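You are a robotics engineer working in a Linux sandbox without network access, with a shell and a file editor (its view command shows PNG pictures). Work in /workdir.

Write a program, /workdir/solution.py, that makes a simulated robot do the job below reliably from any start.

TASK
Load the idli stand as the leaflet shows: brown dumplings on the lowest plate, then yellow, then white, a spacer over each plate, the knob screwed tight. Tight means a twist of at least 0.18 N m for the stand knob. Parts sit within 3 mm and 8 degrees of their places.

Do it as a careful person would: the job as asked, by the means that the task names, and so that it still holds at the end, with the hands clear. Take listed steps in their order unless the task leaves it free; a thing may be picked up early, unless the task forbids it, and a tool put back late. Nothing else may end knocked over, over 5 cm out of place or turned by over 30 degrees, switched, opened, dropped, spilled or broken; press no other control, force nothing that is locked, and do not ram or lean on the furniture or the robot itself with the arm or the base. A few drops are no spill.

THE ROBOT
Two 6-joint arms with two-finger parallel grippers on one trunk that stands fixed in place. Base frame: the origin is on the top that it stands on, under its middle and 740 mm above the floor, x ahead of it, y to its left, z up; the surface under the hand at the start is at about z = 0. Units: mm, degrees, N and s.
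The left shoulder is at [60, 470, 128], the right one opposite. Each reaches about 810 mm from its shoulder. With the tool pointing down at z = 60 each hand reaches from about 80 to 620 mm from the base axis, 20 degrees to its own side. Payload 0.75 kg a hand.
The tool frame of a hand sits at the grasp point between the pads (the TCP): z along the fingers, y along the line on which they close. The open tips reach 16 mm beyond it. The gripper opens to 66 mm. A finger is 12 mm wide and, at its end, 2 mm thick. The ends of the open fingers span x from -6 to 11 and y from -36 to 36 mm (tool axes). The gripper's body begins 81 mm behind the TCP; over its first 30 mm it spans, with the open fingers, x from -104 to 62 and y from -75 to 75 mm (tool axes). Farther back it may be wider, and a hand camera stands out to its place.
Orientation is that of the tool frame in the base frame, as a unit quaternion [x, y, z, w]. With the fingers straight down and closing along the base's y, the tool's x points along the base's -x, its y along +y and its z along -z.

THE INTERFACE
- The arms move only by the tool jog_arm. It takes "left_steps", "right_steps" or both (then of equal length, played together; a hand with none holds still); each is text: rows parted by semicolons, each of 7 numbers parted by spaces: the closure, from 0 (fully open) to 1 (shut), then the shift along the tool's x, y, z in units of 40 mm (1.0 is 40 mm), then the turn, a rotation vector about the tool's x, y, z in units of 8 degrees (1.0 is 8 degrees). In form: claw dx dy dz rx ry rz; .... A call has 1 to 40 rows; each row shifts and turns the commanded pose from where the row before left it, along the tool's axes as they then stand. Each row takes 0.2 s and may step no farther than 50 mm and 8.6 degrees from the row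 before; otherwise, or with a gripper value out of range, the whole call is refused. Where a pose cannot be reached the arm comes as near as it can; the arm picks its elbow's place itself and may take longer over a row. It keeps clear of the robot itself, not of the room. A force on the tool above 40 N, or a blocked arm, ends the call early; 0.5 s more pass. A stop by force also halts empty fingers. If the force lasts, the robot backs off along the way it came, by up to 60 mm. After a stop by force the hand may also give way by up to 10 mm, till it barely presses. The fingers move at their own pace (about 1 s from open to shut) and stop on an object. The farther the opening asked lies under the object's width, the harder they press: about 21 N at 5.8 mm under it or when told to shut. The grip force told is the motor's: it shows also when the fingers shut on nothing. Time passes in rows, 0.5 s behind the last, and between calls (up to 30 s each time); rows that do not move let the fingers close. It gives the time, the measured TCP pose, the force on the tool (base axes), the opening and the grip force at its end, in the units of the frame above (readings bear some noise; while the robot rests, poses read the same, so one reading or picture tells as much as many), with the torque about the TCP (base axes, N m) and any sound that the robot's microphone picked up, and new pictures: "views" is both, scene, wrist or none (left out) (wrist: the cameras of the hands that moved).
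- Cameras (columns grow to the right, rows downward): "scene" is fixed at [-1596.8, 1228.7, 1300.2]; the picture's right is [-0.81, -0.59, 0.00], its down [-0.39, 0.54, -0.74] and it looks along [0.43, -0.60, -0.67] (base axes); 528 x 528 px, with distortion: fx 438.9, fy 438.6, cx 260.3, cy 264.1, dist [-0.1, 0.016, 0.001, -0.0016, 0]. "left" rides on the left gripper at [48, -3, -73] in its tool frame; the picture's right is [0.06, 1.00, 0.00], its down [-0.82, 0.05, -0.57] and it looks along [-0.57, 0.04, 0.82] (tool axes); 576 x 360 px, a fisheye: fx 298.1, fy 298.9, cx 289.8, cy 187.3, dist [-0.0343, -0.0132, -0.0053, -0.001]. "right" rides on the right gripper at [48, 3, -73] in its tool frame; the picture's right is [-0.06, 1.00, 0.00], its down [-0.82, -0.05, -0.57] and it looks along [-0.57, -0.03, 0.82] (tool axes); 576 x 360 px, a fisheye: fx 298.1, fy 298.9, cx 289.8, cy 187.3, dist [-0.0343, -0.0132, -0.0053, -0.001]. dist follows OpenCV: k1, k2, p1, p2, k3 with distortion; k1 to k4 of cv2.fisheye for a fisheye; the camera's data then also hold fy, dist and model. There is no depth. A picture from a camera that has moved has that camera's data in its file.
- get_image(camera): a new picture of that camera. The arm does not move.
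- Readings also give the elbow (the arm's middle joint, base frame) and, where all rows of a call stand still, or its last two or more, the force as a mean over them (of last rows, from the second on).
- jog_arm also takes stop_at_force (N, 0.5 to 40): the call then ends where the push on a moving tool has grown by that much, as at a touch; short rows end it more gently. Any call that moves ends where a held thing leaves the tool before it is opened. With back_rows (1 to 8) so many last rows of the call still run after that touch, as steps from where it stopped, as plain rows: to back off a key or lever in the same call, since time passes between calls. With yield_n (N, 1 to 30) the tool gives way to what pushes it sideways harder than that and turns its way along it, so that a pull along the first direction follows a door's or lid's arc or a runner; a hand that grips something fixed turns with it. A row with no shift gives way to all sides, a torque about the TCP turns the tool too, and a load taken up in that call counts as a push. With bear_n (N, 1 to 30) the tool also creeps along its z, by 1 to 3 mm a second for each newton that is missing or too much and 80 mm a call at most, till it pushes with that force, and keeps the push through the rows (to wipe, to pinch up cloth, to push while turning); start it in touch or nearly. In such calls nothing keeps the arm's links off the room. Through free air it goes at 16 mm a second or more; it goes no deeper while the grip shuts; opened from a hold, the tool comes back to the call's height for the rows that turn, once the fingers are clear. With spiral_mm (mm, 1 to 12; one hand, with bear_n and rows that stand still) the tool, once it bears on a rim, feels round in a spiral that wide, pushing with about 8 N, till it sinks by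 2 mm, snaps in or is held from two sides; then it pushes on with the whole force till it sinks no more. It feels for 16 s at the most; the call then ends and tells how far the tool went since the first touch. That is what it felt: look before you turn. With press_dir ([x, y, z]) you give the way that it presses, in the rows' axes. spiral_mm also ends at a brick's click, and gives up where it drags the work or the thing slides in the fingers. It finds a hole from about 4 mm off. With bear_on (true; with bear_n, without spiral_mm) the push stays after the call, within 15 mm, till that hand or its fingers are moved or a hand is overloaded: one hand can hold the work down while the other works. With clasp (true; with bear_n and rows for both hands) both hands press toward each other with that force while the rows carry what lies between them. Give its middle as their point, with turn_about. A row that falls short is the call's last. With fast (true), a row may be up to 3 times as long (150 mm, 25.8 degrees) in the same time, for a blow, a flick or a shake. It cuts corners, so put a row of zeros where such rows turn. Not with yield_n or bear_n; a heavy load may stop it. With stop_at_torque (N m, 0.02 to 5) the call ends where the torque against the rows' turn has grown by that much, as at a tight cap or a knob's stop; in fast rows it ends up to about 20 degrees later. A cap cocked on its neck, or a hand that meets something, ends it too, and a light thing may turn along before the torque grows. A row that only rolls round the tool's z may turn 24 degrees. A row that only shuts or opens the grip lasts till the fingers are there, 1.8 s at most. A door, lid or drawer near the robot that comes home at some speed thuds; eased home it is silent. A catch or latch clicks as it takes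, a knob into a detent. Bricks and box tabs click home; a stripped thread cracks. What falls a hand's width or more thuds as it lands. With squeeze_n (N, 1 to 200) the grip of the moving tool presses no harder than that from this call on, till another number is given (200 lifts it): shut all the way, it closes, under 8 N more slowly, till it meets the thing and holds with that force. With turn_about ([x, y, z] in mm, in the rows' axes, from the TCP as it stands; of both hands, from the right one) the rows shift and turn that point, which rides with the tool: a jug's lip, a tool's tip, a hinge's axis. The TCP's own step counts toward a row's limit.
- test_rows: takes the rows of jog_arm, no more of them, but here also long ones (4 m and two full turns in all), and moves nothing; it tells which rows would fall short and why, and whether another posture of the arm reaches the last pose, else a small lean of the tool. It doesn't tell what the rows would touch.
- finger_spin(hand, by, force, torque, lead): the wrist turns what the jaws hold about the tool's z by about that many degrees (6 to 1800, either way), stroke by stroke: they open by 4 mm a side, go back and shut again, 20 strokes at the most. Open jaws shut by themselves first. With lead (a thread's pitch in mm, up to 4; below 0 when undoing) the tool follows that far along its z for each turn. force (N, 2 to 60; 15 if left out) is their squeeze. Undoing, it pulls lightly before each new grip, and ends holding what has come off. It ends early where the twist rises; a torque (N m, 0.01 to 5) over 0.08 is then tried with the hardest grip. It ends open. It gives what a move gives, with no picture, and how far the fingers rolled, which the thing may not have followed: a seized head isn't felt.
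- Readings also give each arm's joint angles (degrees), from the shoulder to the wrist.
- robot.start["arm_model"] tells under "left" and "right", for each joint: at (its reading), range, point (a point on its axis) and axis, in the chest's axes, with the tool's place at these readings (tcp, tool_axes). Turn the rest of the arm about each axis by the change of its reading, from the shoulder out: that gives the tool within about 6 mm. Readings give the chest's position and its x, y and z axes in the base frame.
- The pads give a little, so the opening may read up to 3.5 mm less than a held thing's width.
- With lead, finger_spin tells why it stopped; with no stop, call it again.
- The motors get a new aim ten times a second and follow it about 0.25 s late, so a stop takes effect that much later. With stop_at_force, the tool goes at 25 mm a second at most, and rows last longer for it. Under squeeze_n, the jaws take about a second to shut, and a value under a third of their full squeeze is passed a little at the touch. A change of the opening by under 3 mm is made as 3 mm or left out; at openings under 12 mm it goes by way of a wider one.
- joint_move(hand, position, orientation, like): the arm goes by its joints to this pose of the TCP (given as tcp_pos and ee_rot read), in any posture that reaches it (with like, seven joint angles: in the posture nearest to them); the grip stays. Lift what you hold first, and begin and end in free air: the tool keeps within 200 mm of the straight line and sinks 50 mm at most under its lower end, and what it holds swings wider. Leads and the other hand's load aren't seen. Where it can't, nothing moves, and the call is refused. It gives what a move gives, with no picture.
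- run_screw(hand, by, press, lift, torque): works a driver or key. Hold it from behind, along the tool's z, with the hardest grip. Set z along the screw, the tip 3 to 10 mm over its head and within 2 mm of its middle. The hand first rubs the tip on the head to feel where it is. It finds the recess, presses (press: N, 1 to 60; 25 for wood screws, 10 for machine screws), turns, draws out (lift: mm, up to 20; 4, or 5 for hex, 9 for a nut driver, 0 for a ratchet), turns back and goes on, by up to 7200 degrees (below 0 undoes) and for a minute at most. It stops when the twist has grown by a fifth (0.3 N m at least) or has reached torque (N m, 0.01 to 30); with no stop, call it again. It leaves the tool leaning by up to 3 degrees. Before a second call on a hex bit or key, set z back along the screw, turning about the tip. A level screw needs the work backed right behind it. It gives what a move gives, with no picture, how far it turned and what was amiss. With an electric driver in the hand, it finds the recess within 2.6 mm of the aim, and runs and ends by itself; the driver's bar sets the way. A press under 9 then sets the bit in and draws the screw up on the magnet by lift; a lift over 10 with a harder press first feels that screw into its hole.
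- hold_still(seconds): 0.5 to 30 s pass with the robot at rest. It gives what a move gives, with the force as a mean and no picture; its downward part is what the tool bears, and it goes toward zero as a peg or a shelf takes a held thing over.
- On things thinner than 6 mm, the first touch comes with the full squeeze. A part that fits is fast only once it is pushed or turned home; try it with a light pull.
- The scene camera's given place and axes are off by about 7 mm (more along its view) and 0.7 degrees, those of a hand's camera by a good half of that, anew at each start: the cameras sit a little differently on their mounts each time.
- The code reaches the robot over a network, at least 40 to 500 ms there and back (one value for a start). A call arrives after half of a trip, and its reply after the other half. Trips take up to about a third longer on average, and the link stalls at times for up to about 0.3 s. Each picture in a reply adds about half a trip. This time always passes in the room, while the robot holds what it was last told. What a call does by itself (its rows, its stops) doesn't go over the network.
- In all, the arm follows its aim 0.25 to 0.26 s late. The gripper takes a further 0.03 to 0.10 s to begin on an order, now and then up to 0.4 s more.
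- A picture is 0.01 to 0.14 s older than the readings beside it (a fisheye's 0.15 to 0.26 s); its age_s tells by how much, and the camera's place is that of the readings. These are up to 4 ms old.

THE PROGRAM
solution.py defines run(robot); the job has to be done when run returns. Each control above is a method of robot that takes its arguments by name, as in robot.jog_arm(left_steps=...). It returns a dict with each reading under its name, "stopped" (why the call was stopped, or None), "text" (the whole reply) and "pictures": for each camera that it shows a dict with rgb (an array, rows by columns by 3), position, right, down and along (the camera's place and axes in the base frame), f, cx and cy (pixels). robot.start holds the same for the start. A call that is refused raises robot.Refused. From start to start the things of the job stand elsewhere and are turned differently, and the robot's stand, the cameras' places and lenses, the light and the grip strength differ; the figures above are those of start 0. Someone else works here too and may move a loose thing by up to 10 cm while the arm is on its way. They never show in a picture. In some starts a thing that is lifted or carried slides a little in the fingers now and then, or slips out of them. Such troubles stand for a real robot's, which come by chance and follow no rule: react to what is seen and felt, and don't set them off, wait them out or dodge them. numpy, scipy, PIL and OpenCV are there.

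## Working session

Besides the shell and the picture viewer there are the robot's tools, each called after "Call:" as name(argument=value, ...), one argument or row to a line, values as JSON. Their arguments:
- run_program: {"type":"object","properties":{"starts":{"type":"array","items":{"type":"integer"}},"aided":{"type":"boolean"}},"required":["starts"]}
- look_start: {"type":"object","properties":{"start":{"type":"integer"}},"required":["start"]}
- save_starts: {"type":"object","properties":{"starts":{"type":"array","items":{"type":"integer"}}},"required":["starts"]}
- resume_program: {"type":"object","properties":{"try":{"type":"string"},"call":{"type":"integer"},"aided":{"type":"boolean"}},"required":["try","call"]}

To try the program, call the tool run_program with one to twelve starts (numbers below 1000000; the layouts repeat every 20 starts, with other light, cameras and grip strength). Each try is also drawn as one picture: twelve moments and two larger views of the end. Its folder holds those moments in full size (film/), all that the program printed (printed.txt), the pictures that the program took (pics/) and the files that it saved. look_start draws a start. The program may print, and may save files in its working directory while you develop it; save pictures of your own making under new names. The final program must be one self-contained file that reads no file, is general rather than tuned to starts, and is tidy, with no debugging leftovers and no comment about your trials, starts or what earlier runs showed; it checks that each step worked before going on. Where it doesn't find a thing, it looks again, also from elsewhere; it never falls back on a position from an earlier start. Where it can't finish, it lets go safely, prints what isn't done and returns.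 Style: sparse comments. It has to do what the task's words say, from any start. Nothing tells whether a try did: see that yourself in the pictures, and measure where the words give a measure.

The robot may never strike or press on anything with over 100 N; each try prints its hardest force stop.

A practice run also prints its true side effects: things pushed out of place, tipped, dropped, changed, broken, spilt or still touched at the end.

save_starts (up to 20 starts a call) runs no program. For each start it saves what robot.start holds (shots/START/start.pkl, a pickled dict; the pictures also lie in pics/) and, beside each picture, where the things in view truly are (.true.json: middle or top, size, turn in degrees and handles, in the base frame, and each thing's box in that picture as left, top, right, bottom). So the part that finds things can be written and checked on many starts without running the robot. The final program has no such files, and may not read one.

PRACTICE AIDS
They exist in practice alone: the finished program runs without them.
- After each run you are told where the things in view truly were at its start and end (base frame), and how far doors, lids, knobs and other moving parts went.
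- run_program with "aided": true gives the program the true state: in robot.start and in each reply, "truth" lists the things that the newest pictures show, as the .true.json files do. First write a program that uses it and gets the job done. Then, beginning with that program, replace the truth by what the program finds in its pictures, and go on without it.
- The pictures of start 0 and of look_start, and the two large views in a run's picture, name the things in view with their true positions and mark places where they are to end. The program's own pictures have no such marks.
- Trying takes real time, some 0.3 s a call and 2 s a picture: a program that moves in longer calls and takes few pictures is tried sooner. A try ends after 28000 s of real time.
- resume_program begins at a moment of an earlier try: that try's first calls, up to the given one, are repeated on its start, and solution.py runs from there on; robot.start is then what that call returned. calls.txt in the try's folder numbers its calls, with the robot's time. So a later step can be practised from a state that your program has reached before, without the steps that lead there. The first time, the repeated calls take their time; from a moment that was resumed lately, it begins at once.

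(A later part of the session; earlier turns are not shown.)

```bash
cd /workdir; cat src/h_scene.py
```

```text
# ---------------------------------------------------------------- the bench

TRUNK = [(0, 0, 58, 100), (0, 0, 28, 900)]
PARK = {"left": np.array([250.0, 330, 250, -35, 0]), "right": np.array([250.0, -330, 250, 35, 0])}
SEEN_BY = {"left": ("finger", "plate", "stand"), "right": ("finger", "plate", "stand", "dumpling", "spacer", "knob")}
FINDERS = {"plate": lambda view, foot: [found[0] for found in plates_in(view, foot)],
           "dumpling": dumplings_in, "spacer": spacers_in, "knob": knobs_in}
HEADINGS = np.arange(-220.0, 221.0, 5.0)


class Bench:
    """What is known of the things on the bench, and the ways to look at them and to move among them."""

    def __init__(self, robot):
        self.robot = robot
        self.left, self.right = Arm(robot, "left"), Arm(robot, "right")
        self.loose, self.stack, self.views = [], [], []
        self.leaflet = 465.0

    def all(self, kind):
        return [thing for thing in self.loose if thing.kind == kind]

    @property
    def top(self):
        """The highest plate on the stand, or the bare stand."""
        return [thing for thing in self.stack if thing.kind in ("stand", "plate")][-1]

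    def axis(self, z):
        return np.r_[self.stack[0].p[:2], z]

    def other(self, arm):
        return self.left if arm is self.right else self.right

    def room(self, without=()):
        posts = [(*thing.p[:2], radius, thing.p[2] + top) for thing in self.loose + self.stack if thing not in without
                 for radius, top in POST[thing.kind]]
        if not self.stack and not self.all("stand") and not self.right.hold:
            posts.append((340, -30, 190, ROD_TOP))
        return Room(posts + TRUNK, self.leaflet)

    def travel(self, arm, goal, without=()):
        room, hand = self.room(without), hand_points(arm.width, arm.hold.load if arm.hold else None)
        route = room.route(arm, arm.stance(), np.array(goal, float), hand)
        if route is None:
            raise Trouble("no free way for the %s hand" % arm.side)
        dbg('route', arm.side, len(route), np.array(goal))
        for start, end in zip(route, route[1:]):
            gap = room.clearance(arm, arm.line(start, end), hand).min()
            arm.go(end, np.clip(7 * gap, 80, 150 if arm.hold else 200))

    def viewpoint(self, arm, target, heading, pitch, distance):
        """The free stance nearest to the wish from which the target shows in the open part of the picture."""
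        grid = np.stack(np.meshgrid([0, -15, 15, -35, 35], [0, 6, -6, 12, 20, 30, 40], [0, 25, 50, 90, 140, -30], [0, 7, 14, -7]), -1).reshape(-1, 4)
        grid = grid[np.argsort(np.abs(grid) @ [1 / 15, 1 / 6, 1 / 25, 1 / 8])]
        headings, pitches, distances, slants = (grid + [heading, pitch, distance, 21]).T
        offsets = distances[:, None] * turn(1, np.radians(-slants))[..., 2] + [48, 0, -73]
        stances = np.c_[target - np.einsum("nij,nj->ni", facing(headings, pitches), offsets), headings, pitches]
        room, hand = self.room(), hand_points(FULL_OPEN)
        for stance in stances[in_range(arm.joints(stances)) & (stances[:, 2] > target[2] + 75)]:
            if room.clearance(arm, arm.joints(stance), hand)[0] > 22:
                return stance
        raise Trouble("no place for the %s hand to look from" % arm.side)

    def look_at(self, arm, target, heading, pitch, distance):
        if arm.closure and not arm.hold:
            arm.grip(FULL_OPEN)
        self.travel(arm, self.viewpoint(arm, np.array(target, float), heading, pitch, distance))
        return arm.look()

    def merits(self, arm, kind, p, without, rise):
        """How well each pitch and heading suits a grip on a thing at p that is also to be raised."""
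        grip = GRIP[kind]
        grasps = grasp_at(kind, p, HEADINGS, np.array(grip.pitches)[:, None]).reshape(-1, 5)
        raised = grasps + rise * RAISE
        if rise > 60:
            grasps[:, 2] = np.maximum(grasps[:, 2], ROD_TOP - 100)
        q = arm.joints(np.array([grasps, ahead(grasps, -grip.approach), raised]))
        fit = in_range(q).all(0) & (np.abs(np.diff(q, axis=0)) < 1.3).all((0, 2)) & (np.abs(grasps[:, 3] - np.degrees(q[0, :, 0])) < 175)
        room = self.room(without)
        room.posts = room.posts[(norm(room.posts[:, :2] - p[:2], axis=1) < 260) & (room.posts[:, 3] > p[2] + 11)]
        merit = np.full(len(grasps), -np.inf)
        if fit.any():
            gap = np.min([room.clearance(arm, angles[fit], hand_points(grip.wide - 6), floor=-10) for angles in q], 0)
            degrees = np.degrees(q[:, fit])
            strain = (np.maximum(30 - degrees[..., 4], 0) / 5 + np.maximum(28 - degrees[..., 2], 0) / 5
                      + np.abs(degrees[..., 3]) / 40 + np.abs(degrees[..., 5]) / 90).max(0)
            merit[fit] = np.where(gap > 6, np.minimum(gap, 16) - strain, -np.inf)
        return merit.reshape(-1, len(HEADINGS)) - 0.2 * np.arange(len(grip.pitches))[:, None]

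    def choose(self, arm, thing, target, rise):
        """Headings for taking a thing and for setting it at the target, and the pitch for both."""
        threaded = [] if thing.kind == "dumpling" else self.stack[:1]
        take = self.merits(arm, thing.kind, thing.p, [thing], 45)
        put = self.merits(arm, thing.kind, target.p, [thing, *threaded], rise)
        total = take[:, :, None] + put[:, None, :]
        twist = HEADINGS - HEADINGS[:, None]
        if thing.kind in ("plate", "stand"):
            total[:, np.abs(wrap(twist + thing.yaw - target.yaw, 120 if thing.kind == "plate" else 720)) > 2.6] = -np.inf
        k, i, j = np.unravel_index((total - np.abs(twist) / 120).argmax(), total.shape)
        dbg('choose', arm.side, thing.kind, take[k, i], put[k, j], HEADINGS[i], HEADINGS[j], GRIP[thing.kind].pitches[k])
        if not np.isfinite(total[k, i, j]):
            raise Trouble("the %s hand has no good grip on the %s" % (arm.side, thing.kind))
        return HEADINGS[i], HEADINGS[j], GRIP[thing.kind].pitches[k]

    def survey(self):
        calibration = Calibration([self.left, self.right])

        def study(arm, target, heading, pitch, distance):
            self.views.append(self.look_at(arm, target, heading, pitch, distance))
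            calibration.study(self.views[-1], 27, SEEN_BY[arm.side])
            calibration.solve()
            self.loose = calibration.believed(1)

        for arm in (self.left, self.right):
            arm.follow(np.linspace(arm.q, arm.joints(PARK[arm.side]), 30)[1:], 200)
            arm.learn(np.abs(arm.way) > 0.9, 0.6)
        study(self.left, (270, 310, 16), -10, -20, 320)
        study(self.left, (340, 180, 16), -50, -15, 320)
        study(self.left, (330, -20, 0), -60, 5, 320)
        plates = sorted((t.p for t in self.all("plate")), key=lambda p: p[1]) or [np.array([320.0, 250, 4])]
        for k, offset, pitch in ((0, -15, 30), (0, -60, -20), (1, 25, 20), (2, 75, 0), (2, -40, -25)):
            p = plates[k % len(plates)]
            study(self.left, p, bearing(p - SHOULDER["left"]) + offset, pitch, 185)
        self.travel(self.left, PARK["left"])
        study(self.right, (290, -290, 20), 0, -20, 320)
        study(self.right, (400, -270, 20), 0, -15, 300)
        middle = np.median([t.p for t in self.all("dumpling")] or [(310, -275, 4)], 0)
        for shift, heading, pitch in (((110, -30, 0), -65, -5), ((20, 50, 0), 20, 0), ((100, 0, 0), 65, 15), ((90, -20, 0), 100, -20)):
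            study(self.right, middle + shift, heading, pitch, 200)
        study(self.right, (280, 140, 0), 80, 20, 300)
        study(self.right, (330, -20, 0), 65, 5, 310)
        calibration.marks, calibration.sightings = [], []
        for view in self.views:
            view.update()
            calibration.study(view, 8, SEEN_BY[view.arm.side])
        calibration.solve()
        self.loose = calibration.believed(2)
        self.stack = self.all("stand")
        self.loose = [t for t in self.loose if t.kind != "stand"]
        self.loose = [t for t in self.loose if t.kind != "dumpling" or all(norm(t.p - k.p) > 20 for k in self.all("knob"))]
        self.leaflet = np.median([t.p[0] for t in self.all("spacer")] or [420]) + 45

    def bare(self, points):
        """Whether most pictures show at these points the colour that the table has round the stand."""
        ring = np.vstack([values[seen, 1:] for values, seen in (view.sample(self.axis(0) + circle(72)) for view in self.views)])
        samples = [view.sample(points) for view in self.views]
        votes = sum(seen * np.where(norm(values[..., 1:] - np.median(ring, 0), axis=-1) < 0.3, 1, -1) for values, seen in samples)
        return (votes > 0) | (norm(points - self.axis(0), axis=-1) < 66)

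    def sight(self, view):
        """The top plate or the bare stand as a view shows it, or None."""
        top = self.top
        z, radius, part = (2, 60, OUTLINE["stand"][0]) if top.kind == "stand" else (SHEET, 76, circle(76, SHEET, 96))
        found = fit_outline(view, top, [2, 2, 0, 0, 0, 0], [part])
        if found.score < 0.7:
            for middle, _ in round_things(view, top.p[2] + z, radius, False, 0.25)[:4]:
                if norm((middle - top.p)[:2]) < 125 and abs(tint(view, middle + circle(0.75 * radius))[1]) < 0.25:
                    other = fit_outline(view, Thing(top.kind, middle - z * UP, top.R), [2, 2, 0, 0, 0, 0], [part])
                    found = other if other.score > found.score + 0.1 else found
        holes = top.kind == "plate" and fit_holes(view, found)
        if not holes and (found.score < 0.55 or found.seen < 0.3):
            dbg('no sight', view.arm.side, found.score, found.seen)
            return None
        if holes and holes.score > 8 and holes.p[2] > top.p[2] + 5:
            raise Trouble("the plate is not down on its seat")
        if top.kind == "plate":
            start = Thing("plate", [*(holes or found).p[:2], top.p[2]], turn(2, np.radians((holes or found).yaw)))
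            found = fit_outline(view, start, [1, 1, 0, 1.2, 1.2, 1])
        dbg('sight', view.arm.side, top.kind, found.p - top.p, found.score, found.seen, found.yaw, holes and int(holes.score), tr(found))
        return found

    def shift_stack(self, shift):
        for thing in self.stack:
            thing.p[:2] += shift[:2]

    def note_top(self, view):
        """Take the stand's place from a view, if that shows it."""
        found, top = self.sight(view), self.top
        if found:
            self.shift_stack(found.at(14 * UP) - self.axis(0))
            top.p, top.R = found.p, found.R
        return bool(found)

    def locate(self, arm):
        """Look at the stand from close by and note where it is."""
        for offset, pitch, distance in ((0, 0, 240), (-35, 0, 320), (35, -10, 340)):
            heading = bearing(self.top.p - SHOULDER[arm.side]) + offset
            if self.note_top(self.look_at(arm, self.top.p, heading, pitch, distance)):
                return
        raise Trouble("the stand is not to be seen")

    def stand_by(self, arm):
        """Put an idle hand where it has the stand in view."""
        target = self.top.p
        self.watched = self.sight(self.look_at(arm, target, bearing(target - SHOULDER[arm.side]), 22, 370))

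    def watch(self, arm):
        """Follow the stand with the idle hand's camera; gives how far it has moved."""
        found = self.sight(arm.look())
        if not found or not self.watched or norm(found.p - self.watched.p) < 1.5:
            return 0.0
        shift, self.watched = found.p - self.watched.p, found
        self.shift_stack(shift)
        return norm(shift[:2])
```

```bash
cd /workdir; cat src/i_job.py; cat dev/rec.py dev/x3.py dev/mk.sh dev/show.sh
```

```text
# ---------------------------------------------------------------- the job

LAYERS = ("brown", "yellow", "white")
FIRST_SEAT, STOREY, KNOB_SEAT = 20.0, 50.0, 170.0
NEAR_ENOUGH = 485.0
PROBES = [(0, 0), (0, 0)] + [p[:2] for p in circle(2.2, 0, 4)] + [p[:2] for p in circle(3.5, 0, 6, 30)]


class Job(Bench):
    def refind(self, view, thing):
        """A loose thing as a close view shows it, or None."""
        if thing.kind == "plate":
            found = fit_outline(view, thing, [2, 2, 0, 0, 0, 2])
            dbg('refind plate', found.score, found.seen, fit_holes(view, found) and fit_holes(view, found).score)
            return found if found.score > 0.55 else None
        if thing.kind == "stand":
            found = fit_outline(view, thing, [1.5, 1.5, 0, 0, 0, 0], [lathe((100, 4), (ROD_TOP, 4))])
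            dbg('rod', found.p - thing.p, found.score, found.seen)
            return thing if found.score > 0.5 else None
        found = fit_outline(view, thing, [2, 2, 0, 0, 0, 8 * (thing.kind == "knob")])
        dbg('refind', thing.kind, found.p - thing.p, found.score, found.seen, tr(found))
        return found if found.score > 0.6 else None

    def grasp(self, arm, thing, stance):
        grip = GRIP[thing.kind]
        arm.go(stance, 90)
        arm.settle(1.0)
        arm.grip(0, grip.squeeze)
        dbg('shut', arm.width, arm.miss())
        if not grip.least < arm.width < grip.most:
            raise Trouble("the fingers missed the %s" % thing.kind)
        arm.hold = Hold(arm, thing)

    def take(self, arm, thing, target, rise, lift=45.0):
        """Pick a thing up in a grip that suits the target; gives the heading for setting it down."""
        grip = GRIP[thing.kind]
        heading, then, pitch = self.choose(arm, thing, target, rise)
        if thing.kind == "knob":
            heading += wrap(thing.yaw + 22.5 - heading, 45)
        arm.grip(grip.wide)
        self.travel(arm, ahead(grasp_at(thing.kind, thing.p, heading, pitch), -max(grip.approach, 65)))
        view = arm.look()
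        found = self.refind(view, thing)
        if not found:
            near = [t for t in FINDERS[thing.kind](view, thing.p[2]) if norm(t.p - thing.p) < 15] if thing.kind != "stand" else []
            if not near:
                raise Trouble("the %s is not where it was" % thing.kind)
            found = near[0]
        dbg('found', thing.kind, found.p - thing.p, found.score, tr(found))
        thing.p[:2], thing.R = found.p[:2], found.R
        grasp = grasp_at(thing.kind, thing.p, heading, pitch)
        self.grasp(arm, thing, grasp)
        if thing in self.loose:
            self.loose.remove(thing)
        arm.go(grasp + lift * RAISE, 80)
        arm.learn(np.abs(arm.way) > 0.9, 0.6)
        if thing.kind != "stand":
            arm.hold.measure()
        return then

    def leave(self, arm, p):
        """Open the fingers and draw them back; gives the thing that now stands at p."""
        thing, grip = arm.hold.thing(), GRIP[arm.hold.kind]
        dbg('leave', thing.kind, thing.p - p, 'miss', arm.miss(), tr(thing))
        thing.p, thing.R = np.array(p, float), turn(2, np.radians(thing.yaw))
        arm.grip(grip.loose)
        arm.hold = None
        arm.go(ahead(arm.stance(), -grip.approach), 80)
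        arm.learn(np.abs(arm.way) > 0.9, 0.5)
        return thing

    def bring_stand(self):
        """Set the stand nearer to the right arm if that can't reach all over it."""
        arm, stand = self.right, self.stack[0]
        self.locate(arm)
        if norm((stand.p - SHOULDER["right"])[:2]) < NEAR_ENOUGH and stand.p[0] > 275:
            return
        grid = np.stack(np.meshgrid(np.arange(100, 500, 4.0), np.arange(-260, 200, 4.0), [0.0]), -1)[:, :, 0]
        free = 4 * ndimage.distance_transform_edt(self.bare(grid))
        far = norm((grid - SHOULDER["right"])[..., :2], axis=-1)
        cost = norm(grid - stand.p, axis=-1) + 8 * np.maximum(far - NEAR_ENOUGH + 15, 0) + 4 * np.maximum(290 - grid[..., 0], 0)
        cost = np.where(free < 61, np.inf, cost + 10 * np.maximum(68 - free, 0) + np.maximum(80 - free, 0))
        place = grid.reshape(-1, 3)[cost.argmin()]
        dbg('place', stand.p, place, far.ravel()[cost.argmin()], free.ravel()[cost.argmin()])
        heading = self.take(arm, stand, Thing("stand", place), 20, lift=28)
        arm.go(arm.hold.stance(place + 20 * UP, heading), 70)
        arm.settle(2.0)
        arm.go(arm.hold.stance(place - 5 * UP, heading), 30)
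        self.stack = [self.leave(arm, place)]
        self.locate(arm)

    def best_yaw(self):
        """The first plate's yaw at which the right hand gets best into the wells of the two low plates."""
        angles = np.arange(0, 360, 15)
        merits = np.array([[self.merits(self.right, "dumpling", self.axis(FIRST_SEAT + STOREY * storey + 2) + 41 * level(angle), [], 35).max()
                            for angle in angles + 60 * (1 - storey)] for storey in (0, 1)])
        worst = merits.reshape(6, -1).min(0)
        dbg('yaws', worst)
        return angles[(worst - np.abs(wrap(angles[:8], 120)) / 100).argmax()]

    def probe(self, arm, tip):
        """Lower the held part gently from over the rod's tip; tells whether the rod went in."""
        arm.go(tip, 50)
        arm.settle(0.7, 1.5)
        tip = arm.stance()
        before = arm.miss()
        for depth in (14, 19, 24):
            arm.go(tip - depth * RAISE, 30, free=False)
            dbg('probe', depth, before, arm.miss(), arm.hold.thing().p[2], tr(arm.hold.thing()), tr(self.stack[0]))
            if arm.hold.thing().p[2] < ROD_TOP - 5:
                return True
            if arm.miss()[2] > 10:
                break
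        arm.go(tip + 10 * RAISE, 50)
        return False

    def thread(self, arm, heading, seat, yaw=None):
        """Slide the held plate or spacer down the rod."""
        hold = arm.hold

        def over(z):
            twist = 0 if yaw is None else wrap(yaw - hold.thing().yaw + arm.stance()[3] - heading, 120)
            return hold.stance(self.axis(z), heading + twist)

        self.travel(arm, over(ROD_TOP + 16))
        for offset in PROBES:
            hold.measure()
            if self.watch(self.other(arm)) > 10 or abs(over(0)[3] - arm.stance()[3]) > 4:
                self.travel(arm, over(ROD_TOP + 16))
            if self.probe(arm, over(ROD_TOP + 5) + [*offset, 0, 0, 0]):
                break
        else:
            raise Trouble("the %s doesn't go on the rod" % hold.kind)
        for z in (max(ROD_TOP - 45, seat), seat):
            arm.go(over(z), 80, free=False)
            dbg('down', arm.miss())
            if arm.miss()[2] > 16:
                arm.go(over(ROD_TOP + 16), 60)
                raise Trouble("the %s sticks on the rod" % hold.kind)
            hold.measure()
        for _ in range(2):
            gap, twist = hold.thing().p[2] - seat, over(0)[3] - arm.stance()[3]
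            if gap > 2 or abs(twist) > 2:
                arm.go(over(seat - min(arm.miss()[2], 10)), 40, free=False)
        self.stack.append(self.leave(arm, self.axis(seat)))

    def add_plate(self, storey):
        arm, seat = self.left, FIRST_SEAT + STOREY * storey
        self.stand_by(self.right)
        self.locate(arm)
        yaw = self.top.yaw + 60 if storey else self.best_yaw()
        plate = min(self.all("plate"), key=lambda thing: norm(thing.p - self.axis(0)))
        heading = self.take(arm, plate, Thing("plate", self.axis(seat), turn(2, np.radians(yaw))), ROD_TOP + 16 - seat)
        self.thread(arm, heading, seat, yaw)
        self.stand_by(arm)
        self.locate(self.right)

    def add_dumpling(self, colour, well):
        arm, plate = self.right, self.top
        dumpling = max((thing for thing in self.all("dumpling") if self.colour(thing) == colour), key=lambda thing: thing.p[1])
        heading = self.take(arm, dumpling, Thing("dumpling", plate.at(well)), 35)
        self.travel(arm, arm.hold.stance(plate.at(well) + 32 * UP, heading))
        self.note_top(arm.hold.measure())
        for _ in range(4):
            arm.go(arm.hold.stance(plate.at(well) + 2 * UP, heading), 45)
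            arm.settle(0.7, 2.0)
            pitch = arm.stance()[4]
            dumpling = self.leave(arm, plate.at(well))
            view = arm.look()
            self.note_top(view)
            dumpling = self.refind(view, Thing("dumpling", plate.at(well), plate.R))
            dbg('RESULT', colour, dumpling.p - plate.at(well), seated(dumpling, plate))
            if norm(dumpling.p - plate.at(well)) < 1.8:
                break
            self.grasp(arm, dumpling, grasp_at("dumpling", dumpling.p + UP, heading, pitch))
            arm.go(arm.stance() + 14 * RAISE, 45)
        self.stack.append(dumpling)

    def add_spacer(self):
        arm, seat = self.right, self.top.p[2] + HUB_TOP
        spacer = max(self.all("spacer"), key=lambda thing: thing.p[1])
        heading = self.take(arm, spacer, Thing("spacer", self.axis(seat)), ROD_TOP + 16 - seat)
        self.thread(arm, heading, seat)
        self.refind(arm.look(), self.stack[-1])

    def add_knob(self):
        arm = self.right
        self.locate(arm)
        heading = self.take(arm, self.all("knob")[0], Thing("knob", self.axis(KNOB_SEAT)), 30)
        hold = arm.hold
        self.travel(arm, hold.stance(self.axis(ROD_TOP + 16), heading))
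        self.sight(hold.measure())
        self.watch(self.left)
        tip = hold.stance(self.axis(ROD_TOP + 3), heading)
        arm.go(tip, 50)
        arm.settle(0.6)
        for depth in (6, 10):
            arm.go(tip - depth * RAISE, 25, free=False)
            dbg('knob down', arm.miss(), hold.thing().p, tr(hold.thing()), tr(self.stack[0]))
        for _ in range(4):
            reply = self.robot.finger_spin(hand="right", by=1440, force=15, torque=0.22, lead=1.25)
            arm.note(reply)
            dbg({k: v for k, v in reply.items() if not k.startswith(('left', 'right_', 'text', 'truth', 'chest', 'pictures'))})
            arm.look()
            dbg('spun', arm.miss(), arm.width, hold.thing().p, tr(hold.thing()), tr(self.stack[0]))
        arm.restart()
        self.stack.append(self.leave(arm, self.axis(KNOB_SEAT)))

    def colour(self, dumpling):
        return min(self.shades, key=lambda name: norm((self.shades[name] - dumpling.shade) * [0.25, 1, 0.6]))

    def work(self):
        self.survey()
        gauge(self.loose)
        REC.log[0][2]['errors'] = {'left': self.left.errors, 'right': self.right.errors}
        shades = sorted((thing.shade for thing in self.all("dumpling")), key=lambda shade: shade[2])
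        rest = sorted(shades[3:], key=lambda shade: shade[1] - 0.25 * shade[0])
        self.shades = {"yellow": np.median(shades[:3], 0), "white": np.median(rest[:3], 0), "brown": np.median(rest[-3:], 0)}
        self.bring_stand()
        for storey, colour in enumerate(LAYERS):
            self.add_plate(storey)
            for well in sorted(WELLS, key=lambda well: -norm(self.top.at(well) - SHOULDER["right"])):
                self.add_dumpling(colour, well)
            self.add_spacer()
        self.add_knob()
        self.locate(self.right)
import pickle as _pickle, time as _time, traceback as _tb
class Rec:
    def __init__(s, robot):
        s.r = robot; s.start = robot.start; s.Refused = robot.Refused; s.log = [('start', {}, robot.start)]; s.t = 0; s.truth = robot.start.get('truth')
    def __getattr__(s, n):
        f = getattr(s.r, n)
        def g(**kw):
            d = f(**kw); s.log.append((n, kw, d)); s.t = d.get('t', s.t); s.truth = d.get('truth') or s.truth; return d
        return g
    def save(s): _pickle.dump(s.log, open('log.pkl', 'wb'))
_out = []
def dbg(*a):
    line = ' '.join(np.array2string(np.asarray(x), precision=2, suppress_small=True, max_line_width=200) if isinstance(x, np.ndarray) else ('%.2f' % x if isinstance(x, float) else str(x)) for x in a)
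    _out.append('%3d %6.1f %s' % (len(REC.log) - 1, REC.t, line) if REC else line)
REC = None
def dev_run(robot, fn):
    global REC
    REC = Rec(robot)
    try: fn(REC)
    except Exception: dbg(_tb.format_exc()); print(_tb.format_exc()[-600:])
    finally:
        REC.save(); open('dbg.txt', 'w').write('\n'.join(_out) + '\n')
_MID = {'stand': 92, 'plate': 14, 'spacer': 11, 'knob': 11.5, 'dumpling': 18.7}
_G = [1 + 0j, 0j]
def _kind(t): return next((k for k in ('knob', 'stand', 'plate', 'spacer', 'dumpling') if k in t['name']), None)
def _mine(t):
    c = _G[0] * complex(*t['centre'][:2]) + _G[1]; return np.array([c.real, c.imag, t['centre'][2]])
def gauge(things):
    first = {}
    for n, kw, d in REC.log:
        for t in d.get('truth') or []: first[(t['name'], tuple(t['centre']))] = t
    A = []
    for th in things:
        T = [t for t in first.values() if _kind(t) == th.kind]
        if T:
            t = min(T, key=lambda t: norm(np.array(t['centre'][:2]) - th.p[:2]))
            if norm(np.array(t['centre'][:2]) - th.p[:2]) < 14: A.append((complex(*t['centre'][:2]), complex(*th.p[:2])))
    if len(A) > 3:
        A = np.array(A); _G[:] = np.linalg.lstsq(np.c_[A[:, 0], np.ones(len(A))], A[:, 1], rcond=None)[0]
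    dbg('survey', {k: sum(t.kind == k for t in things) for k in _MID}, 'matched', len(A))
def tr(thing):
    T = [t for t in REC.truth or [] if _kind(t) == thing.kind]
    c = thing.at([0, 0, _MID[thing.kind]])
    if not T: return 'T?'
    t = min(T, key=lambda t: norm(_mine(t) - c)); e = _mine(t) - c
    yaw = ' y%.0f' % wrap(t['yaw'] + 90 - thing.yaw + np.degrees(np.angle(_G[0])), 120) if thing.kind == 'plate' else ''
    return 'T(%.1f %.1f %.1f%s t%d)' % (*e, yaw, t['tilt']) if norm(e) < 130 else 'T?'
def seated(d, plate):
    try:
        T = REC.truth
        D = min((t for t in T if 'dumpl' in t['name']), key=lambda t: norm(np.array(t['centre']) - d.p - [0, 0, 19]))
        P = min((t for t in T if 'plate' in t['name']), key=lambda t: norm(np.array(t['centre']) - plate.p - [0, 0, 14]))
        W = np.array(P['centre']) + WELLS @ turn(2, np.radians(P['yaw'] + 90)).T
        e = min((np.array(D['centre']) - w for w in W), key=norm)
        return '%s off %.1f %.1f z %d tilt %d' % (D['name'][:5], e[0], e[1], D['centre'][2], D['tilt'])
    except Exception: return '?'
def run(robot): dev_run(robot, lambda r: Job(r).work())
#!/bin/bash
cd /workdir; cat src/*.py dev/rec.py dev/$1.py > solution.py; python3 -m py_compile solution.py && echo built $1
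#!/bin/bash
grep -v -e ' route ' /workdir/runs/$1/dbg.txt | sed 's/np.float64//g; s/array//g; s/  */ /g; s/\[ /[/g; s/ \]/]/g' | sed "s, \.00\?\b,,g" | cut -c1-${2:-190}
```

```bash
cd /workdir; dev/show.sh 017_start0 | tail -40; echo; dev/show.sh 017_start13 | tail -120
```

```text
 73 118.2 sight right stand [0.54 3.37 0.] 0.89 1.00 0.21 False T(-0.9 0.0 0.0 t0)
 76 121.8 sight right stand [1.46 1.49 0.] 0.88 1.00 0.21 False T(-2.3 -1.5 0.0 t0)
 79 126.6 sight left stand [-0.41 -0.08 0.] 0.92 1.00 0.21 False T(-0.5 0.1 0.0 t0)
 79 126.6 yaws [10.67 10.84 12.18 10.97 10.23 11.65 12.51 12.71]
 79 126.6 choose left plate 13.10 15.33 -170.00 -65.00 33
 83 137.0 refind plate 0.67 0.78 7
 83 137.0 found plate [1.08 0.09 0.] 0.67 T(-1.1 -0.4 0.0 y-0 t0)
 84 139.5 settled 0
 85 140.9 shut 18.00 [-0.09 0.21 0.18]
 88 144.0 inhand plate [-0.15 0.02 -0.18] [-0.11 -0.47 -0.17] 0.63 0.63 T(-1.0 -0.4 -0.3 y-0 t0)
 89 147.3 HALT stopped in row 6 (left hand): the held thing left the tool; the commanded pose is now the measured one []
 90 148.6 Traceback (most recent call last):
 File "solution.py", line 1338, in dev_run
 try: fn(REC)
 ~~^^^^^
 File "solution.py", line 1376, in <lambda>
 def run(robot): dev_run(robot, lambda r: Job(r).work())
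 ~~~~~~~~~~~^^
 File "solution.py", line 1314, in work
 self.add_plate(storey)
 ~~~~~~~~~~~~~~^^^^^^^^
 File "solution.py", line 1247, in add_plate
 self.thread(arm, heading, seat, yaw)
 ~~~~~~~~~~~^^^^^^^^^^^^^^^^^^^^^^^^^
 File "solution.py", line 1218, in thread
 self.travel(arm, over(ROD_TOP + 16))
 ~~~~~~~~~~~^^^^^^^^^^^^^^^^^^^^^^^^^
 File "solution.py", line 936, in travel
 arm.go(end, np.clip(7 * gap, 80, 150 if arm.hold else 200))
 ~~~~~~^^^^^^^^^^^^^^^^^^^^^^^^^^^^^^^^^^^^^^^^^^^^^^^^^^^^^
 File "solution.py", line 196, in go
 self.follow(path, speed)
 ~~~~~~~~~~~^^^^^^^^^^^^^
 File "solution.py", line 190, in follow
 self.send(points + FRICTION * ways)
 ~~~~~~~~~^^^^^^^^^^^^^^^^^^^^^^^^^^
 File "solution.py", line 177, in send
 raise Trouble("the %s hand was stopped: %s" % (self.side, reason))
<run_path>.Trouble: the left hand was stopped: stopped in row 6 (left hand): the held thing left the tool; the commanded pose is now the measured one


235 342.4 inhand plate [-0.02 0.49 0.49] [0.26 -0. 0.4] 0.67 0.67 T(0.1 -0.5 0.6 y0 t0)
239 351.9 inhand plate [0.61 0.02 -0.23] [0.01 0.2 0.02] 0.68 0.68 T(-1.3 -1.2 0.4 y-0 t1)
241 353.9 sight right plate [-0.3 -1.28 0.] 0.77 1.00 -15.25 12 T(-0.3 -0.0 0.0 y0 t0)
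247 359.8 settled 5
248 361.5 probe 14 [0.31 -0.29 -0.64] [0.73 0.61 2.74] 176.25 T(-0.6 -0.7 0.8 y-0 t0) T(-0.8 -0.2 0.0 t0)
249 363.1 down [0.45 0.33 4.63]
251 364.2 inhand plate [-0.13 -0.06 -0.02] [0.04 0.11 0.06] 0.64 0.64 T(-1.2 -1.4 0.8 y-0 t0)
252 367.1 down [0.29 -0.32 4.11]
254 368.2 inhand plate [0.32 0.22 0.01] [0.04 -0.04 0.07] 0.58 0.58 T(-1.1 -1.2 1.3 y1 t0)
255 370.3 leave plate [0.17 -0.31 -0.31] miss [0.2 -0.28 3.6] T(-1.0 -0.9 1.3 y0 t0)
261 377.8 sight left plate [-0.32 -0.9 0.] 0.61 1.00 -75.10 11 T(-0.5 -0.3 0.0 y0 t0)
264 381.1 sight right plate [-1.05 -1.14 0.] 0.74 0.99 -75.32 12 T(0.3 -0.0 0.0 y0 t0)
264 381.1 choose right dumpling 14.76 5.63 55.00 -25.00 15
268 386.2 refind dumpling [-0.17 0.23 0.] 0.79 1.00 T(0.5 0.5 0.3 t0)
268 386.2 found dumpling [-0.17 0.23 0.] 0.79 T(0.5 0.5 0.3 t0)
269 388.2 settled 0
270 390.3 shut 33.70 [-0.05 -0.27 -0.81]
273 393.6 inhand dumpling [-0.4 1.05 -1.28] [0. -0. 0.] 0.60 0.60 T(0.7 0.1 -1.7 t0)
279 404.2 inhand dumpling [0.43 0.07 0.39] [-0. -0. -0.] 0.58 0.58 T(-0.1 -0.0 -1.3 t1)
279 404.2 sight right plate [0.77 -0.89 0.] 0.55 0.55 -74.92 5 T(-0.5 1.0 0.0 y-0 t0)
280 406.4 settled 0
280 406.4 leave dumpling [-0.76 -0.41 0.19] miss [-0.63 -0.14 0.] T(-0.2 0.5 -1.4 t2)
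284 411.1 sight right plate [0.88 0.27 0.] 0.67 0.81 -72.08 8 T(-1.2 0.6 0.0 y0 t1)
284 411.1 refind dumpling [-0.33 -1.38 0.] 0.79 1.00 T(-1.2 1.0 0.3 t1)
284 411.1 RESULT yellow [-0.33 -1.38 0.] yello off -0.3 -1.0 z 91 tilt 1
284 411.1 choose right dumpling 15.17 13.87 40.00 150.00 10
289 420.1 refind dumpling [0. -0. 0.] 0.86 1.00 T(0.1 -0.1 0.3 t0)
289 420.1 found dumpling [0. -0. 0.] 0.86 T(0.1 -0.1 0.3 t0)
290 422.2 settled 0
291 424.5 shut 32.50 [-1.63 -1.5 -2.45]
294 427.8 inhand dumpling [-0.14 0.57 -0.46] [-0. -0. -0.] 0.65 0.65 T(0.2 0.2 -0.8 t0)
298 436.5 inhand dumpling [0.12 -0.7 0.18] [0. 0. -0.] 0.55 0.55 T(1.1 0.4 -0.8 t0)
298 436.5 sight right plate [-2.36 0.31 0.] 0.49 0.65 -72.45 6 T(1.2 0.3 0.0 y0 t1)
306 444.7 settled 7
306 444.7 leave dumpling [0.44 -0.39 -0.75] miss [0.41 -0.37 -0.75] T(0.7 0.6 -0.5 t2)
310 449.0 sight right plate [-0.3 1.33 0.] 0.68 0.90 -74.23 10 T(1.3 -0.1 0.0 y0 t0)
310 449.0 refind dumpling [-0.38 0.48 0.] 0.78 1.00 T(0.9 -0.6 0.3 t0)
310 449.0 RESULT yellow [-0.38 0.48 0.] yello off -0.8 -0.1 z 91 tilt 0
310 449.0 choose right dumpling 15.17 15.12 50.00 60.00 10
314 456.6 refind dumpling [-0.02 -0.34 0.] 0.87 1.00 T(-0.7 0.1 0.3 t0)
314 456.6 found dumpling [-0.02 -0.34 0.] 0.87 T(-0.7 0.1 0.3 t0)
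316 459.5 settled 1
317 462.3 shut 31.90 [0.23 1.06 0.3]
320 465.1 inhand dumpling [-0.39 0.6 -0.66] [-0. -0. -0.] 0.63 0.63 T(-0.2 -0.2 -0.8 t0)
324 470.8 inhand dumpling [-0.12 0.37 0.25] [0. -0. 0.] 0.60 0.60 T(0.4 -0.0 -1.3 t0)
324 470.8 sight right plate [1.07 -0.26 0.] 0.49 0.77 -74.28 9 T(0.2 0.2 0.0 y0 t0)
327 474.6 settled 2
327 474.6 leave dumpling [0.31 -0.07 1.96] miss [0.29 0.02 -0.] T(0.5 -0.4 -0.7 t0)
331 479.7 sight right plate [-0.12 0.09 0.] 0.76 0.86 -74.46 9 T(-0.6 0.1 0.0 y0 t0)
331 479.7 refind dumpling [1.85 1. 0.] 0.79 1.00 T(-0.7 -0.6 1.5 t0)
331 479.7 RESULT yellow [1.85 1. 0.] yello off 1.5 0.5 z 92 tilt 0
334 483.5 settled 2
335 485.2 shut 32.60 [-0.93 -0.04 -0.69]
339 490.3 settled 2
339 490.3 leave dumpling [-0.37 -0.04 4.01] miss [-0.37 0.01 0.01] T(-0.5 -0.7 0.5 t0)
343 494.5 sight right plate [0.03 -0.01 0.] 0.77 0.88 -74.56 10 T(0.4 0.1 0.0 y0 t0)
343 494.5 refind dumpling [-0.72 0.11 0.] 0.83 1.00 T(-0.1 -0.8 1.4 t0)
343 494.5 RESULT yellow [-0.72 0.11 0.] yello off -1.5 -0.5 z 92 tilt 0
343 494.5 choose right spacer 14.34 15.92 65.00 65.00 28
347 499.5 refind spacer [-0. -0. 0.] 0.99 1.00 T(0.7 0.3 0.0 t0)
347 499.5 found spacer [-0. -0. 0.] 0.99 T(0.7 0.3 0.0 t0)
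350 503.5 settled 2
351 504.7 shut 16.70 [0.58 -0.46 0.21]
354 507.6 inhand spacer [-0.39 0.53 -1.46] [0. 1.2 -0.] 0.79 0.79 T(0.8 -0.1 -0.5 t0)
358 513.7 inhand spacer [0.19 -0.36 0.17] [-0. 0.32 -0.] 0.80 0.80 T(0.1 0.9 -1.3 t1)
360 515.1 sight left plate [0.76 0.76 0.] 0.70 1.00 -74.43 11 T(-0.4 -0.7 0.0 y0 t0)
364 519.4 settled 3
365 521.0 probe 14 [-0.16 0.51 -0.] [-0.19 -0.75 0.1] 174.83 T(0.6 0.9 -1.8 t1) T(0.4 -0.9 0.0 t0)
366 522.7 down [0.29 -0.67 -0.57]
368 523.8 inhand spacer [-0.54 0.13 -0.07] [0. -1.66 0.] 0.61 0.61 T(1.2 0.7 -1.3 t1)
369 525.8 down [0.64 -0.29 1.78]
371 526.9 inhand spacer [-0.12 0.37 0.91] [0. -1.63 0.] 0.63 0.61 T(1.0 -0.0 -1.0 t0)
371 526.9 leave spacer [0.53 0.38 1.03] miss [0.64 -0.19 1.78] T(1.0 -0.0 -1.0 t0)
375 532.2 refind spacer [0.62 0.53 0.] 0.74 1.00 T(0.8 -0.4 0.0 t0)
379 536.9 sight right plate [0.61 -0.52 0.] 0.77 1.00 -74.64 11 T(-0.3 0.6 0.0 y1 t0)
382 540.2 sight left plate [0.98 1.21 0.] 0.70 1.00 -74.50 11 T(-0.7 -1.0 0.0 y0 t0)
382 540.2 choose left plate 13.70 15.00 -155.00 -50.00 42
386 546.6 refind plate 0.72 0.90 11
386 546.6 found plate [0.74 -0. 0.] 0.72 T(-1.0 0.1 0.0 y-0 t0)
390 551.3 settled 3
391 552.5 shut 17.10 [-0.16 -0.6 0.34]
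394 555.3 inhand plate [-0.38 0.03 0.87] [0.04 -0.21 0.05] 0.66 0.66 T(0.0 -0.5 0.4 y0 t0)
398 565.3 inhand plate [0.48 0.09 0.3] [0.02 0.12 0.02] 0.58 0.58 T(-0.9 -0.9 0.5 y0 t1)
400 567.5 sight right plate [-0.37 -1.49 0.] 0.75 1.00 -74.62 11 T(-0.3 0.4 0.0 y1 t0)
403 570.9 settled 2
404 572.6 probe 14 [0.38 -0.57 -0.22] [0.86 -0.17 0.65] 174.16 T(-0.7 -0.8 0.8 y0 t0) T(-0.7 -1.0 0.0 t0)
405 574.2 down [0.42 -0.11 0.96]
407 575.3 inhand plate [-0.25 0.15 0.03] [0.03 0.01 0.03] 0.58 0.58 T(-0.5 -0.9 0.2 y1 t0)
408 577.6 down [-0.31 -0.4 1.75]
410 578.7 inhand plate [0.34 0.02 -0.15] [-0.1 0.21 -0.12] 0.56 0.56 T(-0.3 -0.9 0.9 y-0 t0)
410 578.7 leave plate [-0.43 -0.1 1.14] miss [-0.32 -0.3 1.24] T(-0.3 -0.9 0.9 y-0 t0)
416 587.2 sight left plate [0.05 -0.31 0.] 0.65 1.00 -14.45 12 T(-0.8 -0.7 0.0 y0 t0)
419 590.5 sight right plate [-0.91 -0.39 0.] 0.71 0.99 -14.60 12 T(0.2 -0.6 0.0 y1 t0)
419 590.5 choose right dumpling 13.87 14.22 60.00 55.00 22
424 597.4 refind dumpling [-0.4 -0.2 0.] 0.74 1.00 T(0.8 0.1 0.3 t0)
424 597.4 found dumpling [-0.4 -0.2 0.] 0.74 T(0.8 0.1 0.3 t0)
427 601.1 settled 2
428 603.4 shut 32.80 [1.7 -0.68 0.38]
431 606.2 inhand dumpling [-0.39 0.25 -0.84] [0. 0. -0.] 0.60 0.60 T(0.7 0.2 -0.4 t0)
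436 614.0 inhand dumpling [0.19 0.44 -0.41] [-0. -0. -0.] 0.58 0.58 T(0.4 0.1 -1.1 t1)
436 614.0 sight right plate [0.17 0.27 0.] 0.65 0.61 -14.72 8 T(0.2 -0.7 0.0 y1 t0)
439 618.1 settled 2
439 618.1 leave dumpling [-0.19 0.44 1.48] miss [-0.31 0.46 -0.] T(1.5 0.6 -0.9 t2)
443 622.3 sight right plate [-0.21 -0.2 0.] 0.67 0.70 -14.21 8 T(0.0 -0.7 0.0 y0 t2)
443 622.3 refind dumpling [3.88 3.68 0.] 0.49 1.00 T(-2.5 -2.8 -0.2 t2)
443 622.3 Traceback (most recent call last):
 File "solution.py", line 1338, in dev_run
 try: fn(REC)
 ~~^^^^^
 File "solution.py", line 1376, in <lambda>
 def run(robot): dev_run(robot, lambda r: Job(r).work())
 ~~~~~~~~~~~^^
 File "solution.py", line 1316, in work
 self.add_dumpling(colour, well)
 ~~~~~~~~~~~~~~~~~^^^^^^^^^^^^^^
 File "solution.py", line 1265, in add_dumpling
 dbg('RESULT', colour, dumpling.p - plate.at(well), seated(dumpling, plate))
 ^^^^^^^^^^
AttributeError: 'NoneType' object has no attribute 'p'
```

```bash
cd /workdir; cat dev/t18.py dev/t21.py dev/t22.py; ls runs/017_start13 runs/017_start13/film; nproc; free -g
```

```text
from lib import *
run=sys.argv[1]; calls=[int(a) for a in sys.argv[2:]]
log=pickle.load(open(f'/workdir/runs/{run}/log.pkl','rb'))
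arms,V,log=replay(run,log[0][2].get('errors'))
mont([v.rgb for v in V if v.call in calls],3 if len(calls)>4 else 2,'m',0.8 if len(calls)>4 else 1)
from lib import *
def load(run):
    log=pickle.load(open(f'/workdir/runs/{run}/log.pkl','rb')); return replay(run,log[0][2].get('errors'))
if __name__=='__main__':
  arms,V,log=load('016_start0')
  ims=[]
  for v in V[8:16]:
    D=dumplings_in(v,4.); print(v.call,[(np.round(d.p[:2]).astype(int).tolist(),round(float(d.score),2),round(float(d.seen),2)) for d in D])
    a=v.rgb.copy()
    for d in D: cv2.circle(a,tuple(v.project(d.p+15*UP).astype(int)),3,(255,0,0),-1)
    ims.append(a)
  mont(ims[:6],3,'m',0.8)
  a=arms['right']
  for i in range(168,186):
    n,kw,d=log[i]
    if 'right_tcp_pos' in d and n=='jog_arm': a.note(d); print(i,d['t'],a.pose()[0],d['right_ft_force'],a.width,kw['right_steps'].count(';')+1)
from t21 import *
run,side,a0,a1=sys.argv[1],sys.argv[2],int(sys.argv[3]),int(sys.argv[4])
arms,V,log=load(run); a=arms[side]
for i in range(a0,a1):
    n,kw,d=log[i]
    if side+'_tcp_pos' in d and side+'_steps' in kw:
        a.note(d); rows=np.array([[float(x) for x in r.split()] for r in kw[side+'_steps'].split(';')]); a.goal=a.q
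        print(i,d['t'],a.stance(),d[side+'_ft_force'],a.width,len(rows),a.pose()[1]@rows[:,1:4].sum(0)*40,np.degrees(a.q).round(1))
runs/017_start13:
calls.txt
dbg.txt
film
film.png
log.pkl
pics
printed.txt
solution.py

runs/017_start13/film:
00_0s.png
01_24s.png
02_52s.png
03_91s.png
04_118s.png
05_155s.png
06_197s.png
07_245s.png
08_303s.png
09_420s.png
10_519s.png
11_623s.png
2
               total        used        free      shared  buff/cache   available
Mem:               3           0           3           0           0           3
Swap:              0           0           0
```

```bash
cd /workdir/dev; cat lib.py; python3 t18.py 017_start13 424 431 436 443; python3 t22.py 017_start0 left 82 92
```

```text
import sys, glob, pickle, os
import numpy as np, cv2
np.set_printoptions(precision=2, suppress=True, linewidth=170)
_src = ''.join(open(f).read() for f in sorted(glob.glob('/workdir/src/*.py')))
open('/workdir/tmp/all.py', 'w').write(_src)
def dbg(*a): pass
exec(compile(_src, '/workdir/tmp/all.py', 'exec'))
class FakeRobot:
    def __init__(s, start): s.start = start
def replay(run, cals=None):
    """-> arms, [(call index, View, truth)]"""
    log = pickle.load(open(f'/workdir/runs/{run}/log.pkl', 'rb'))
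    arms = {n: Arm(FakeRobot(log[0][2]), n) for n in ('left', 'right')}; out = []; truth = None
    if cals:
        for n in arms: arms[n].errors = cals[n].copy()
    for i, (n, kw, d) in enumerate(log):
        truth = d.get('truth') or truth
        if 'left_tcp_pos' in d:
            for a in arms.values(): a.note(d)
        for c, p in (d.get('pictures') or {}).items():
            if c != 'scene' and n != 'start':
                v = View(arms[c], p); v.rgb = p['rgb']; v.call = i; v.truth = truth; v.pic = p; out.append(v)
    return arms, out, log
def crop(v, P, half, scale, draw=()):
    c = np.round(v.project(P)).astype(int) if len(P) == 3 else np.array(P, int)
    M = np.array([[scale, 0, (half - c[0] + .5) * scale - .5], [0, scale, (half - c[1] + .5) * scale - .5]], float)
    im = cv2.warpAffine(v.rgb, M, (int(2 * half * scale),) * 2, flags=cv2.INTER_CUBIC)
    for k, pts in enumerate(draw):
        pts = np.atleast_2d(pts); uv = v.project(pts) if pts.shape[1] == 3 else pts
        for u in uv @ M[:, :2].T + M[:, 2]: cv2.circle(im, (int(u[0] * 8), int(u[1] * 8)), 8, [(255, 0, 0), (0, 255, 255), (255, 0, 255), (0, 0, 255)][k % 4], -1, cv2.LINE_AA, 3)
    return im
def mont(ims, cols, name='m', scale=1):
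    ims = list(ims)
    while len(ims) % cols: ims.append(np.zeros_like(ims[0]))
    im = np.vstack([np.hstack(ims[i:i + cols]) for i in range(0, len(ims), cols)])
    if scale != 1: im = cv2.resize(im, None, fx=scale, fy=scale, interpolation=cv2.INTER_AREA)
    cv2.imwrite(f'/workdir/tmp/{name}.png', im[:, :, ::-1])
def circ(c, r, n=24):
    a = np.linspace(0, 2 * np.pi, n, endpoint=False); return np.array(c, float) + r * np.c_[np.cos(a), np.sin(a), 0 * a]
import json
def truth0(start):
    out={}
    for f in glob.glob(f'/workdir/shots/{start%20}/pics/*.true.json'):
        d=json.load(open(f))
        for t in (d if isinstance(d,list) else d.get('things',d)): out[(t['name'],tuple(t['centre']))]=t
    return list(out.values())
84 139.5 [ 255.18  163.47   37.4  -170.13   33.11] [0.5, -0.3, 1.4] 42.0 6 [-37.43  -3.1  -58.3 ] [-42.4  34.3  91.3 -29.5  78.2 140.1]
85 140.9 [ 254.49  163.57   37.2  -170.17   33.09] [0.5, 0.9, 4.4] 18.0 1 [0. 0. 0.] [-42.5  34.3  91.4 -29.5  78.2 140. ]
86 142.7 [ 255.22  163.59   76.86 -169.94   33.13] [0.8, -0.6, -4.4] 18.0 5 [ 3.58 -4.05 52.77] [-42.3  30.3  89.  -29.1  83.8 137.2]
89 147.3 [ 260.42  140.59  110.09 -151.67   33.21] [-2.4, 1.1, -0.3] 0.0 29 [ -36.08 -117.98  139.67] [-41.8  25.7  89.1 -34.8  80.2 120.9]Traceback (most recent call last):
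  File "/workdir/dev/t22.py", line 5, in <module>
    n,kw,d=log[i]
           ~~~^^^
IndexError: list index out of range
```

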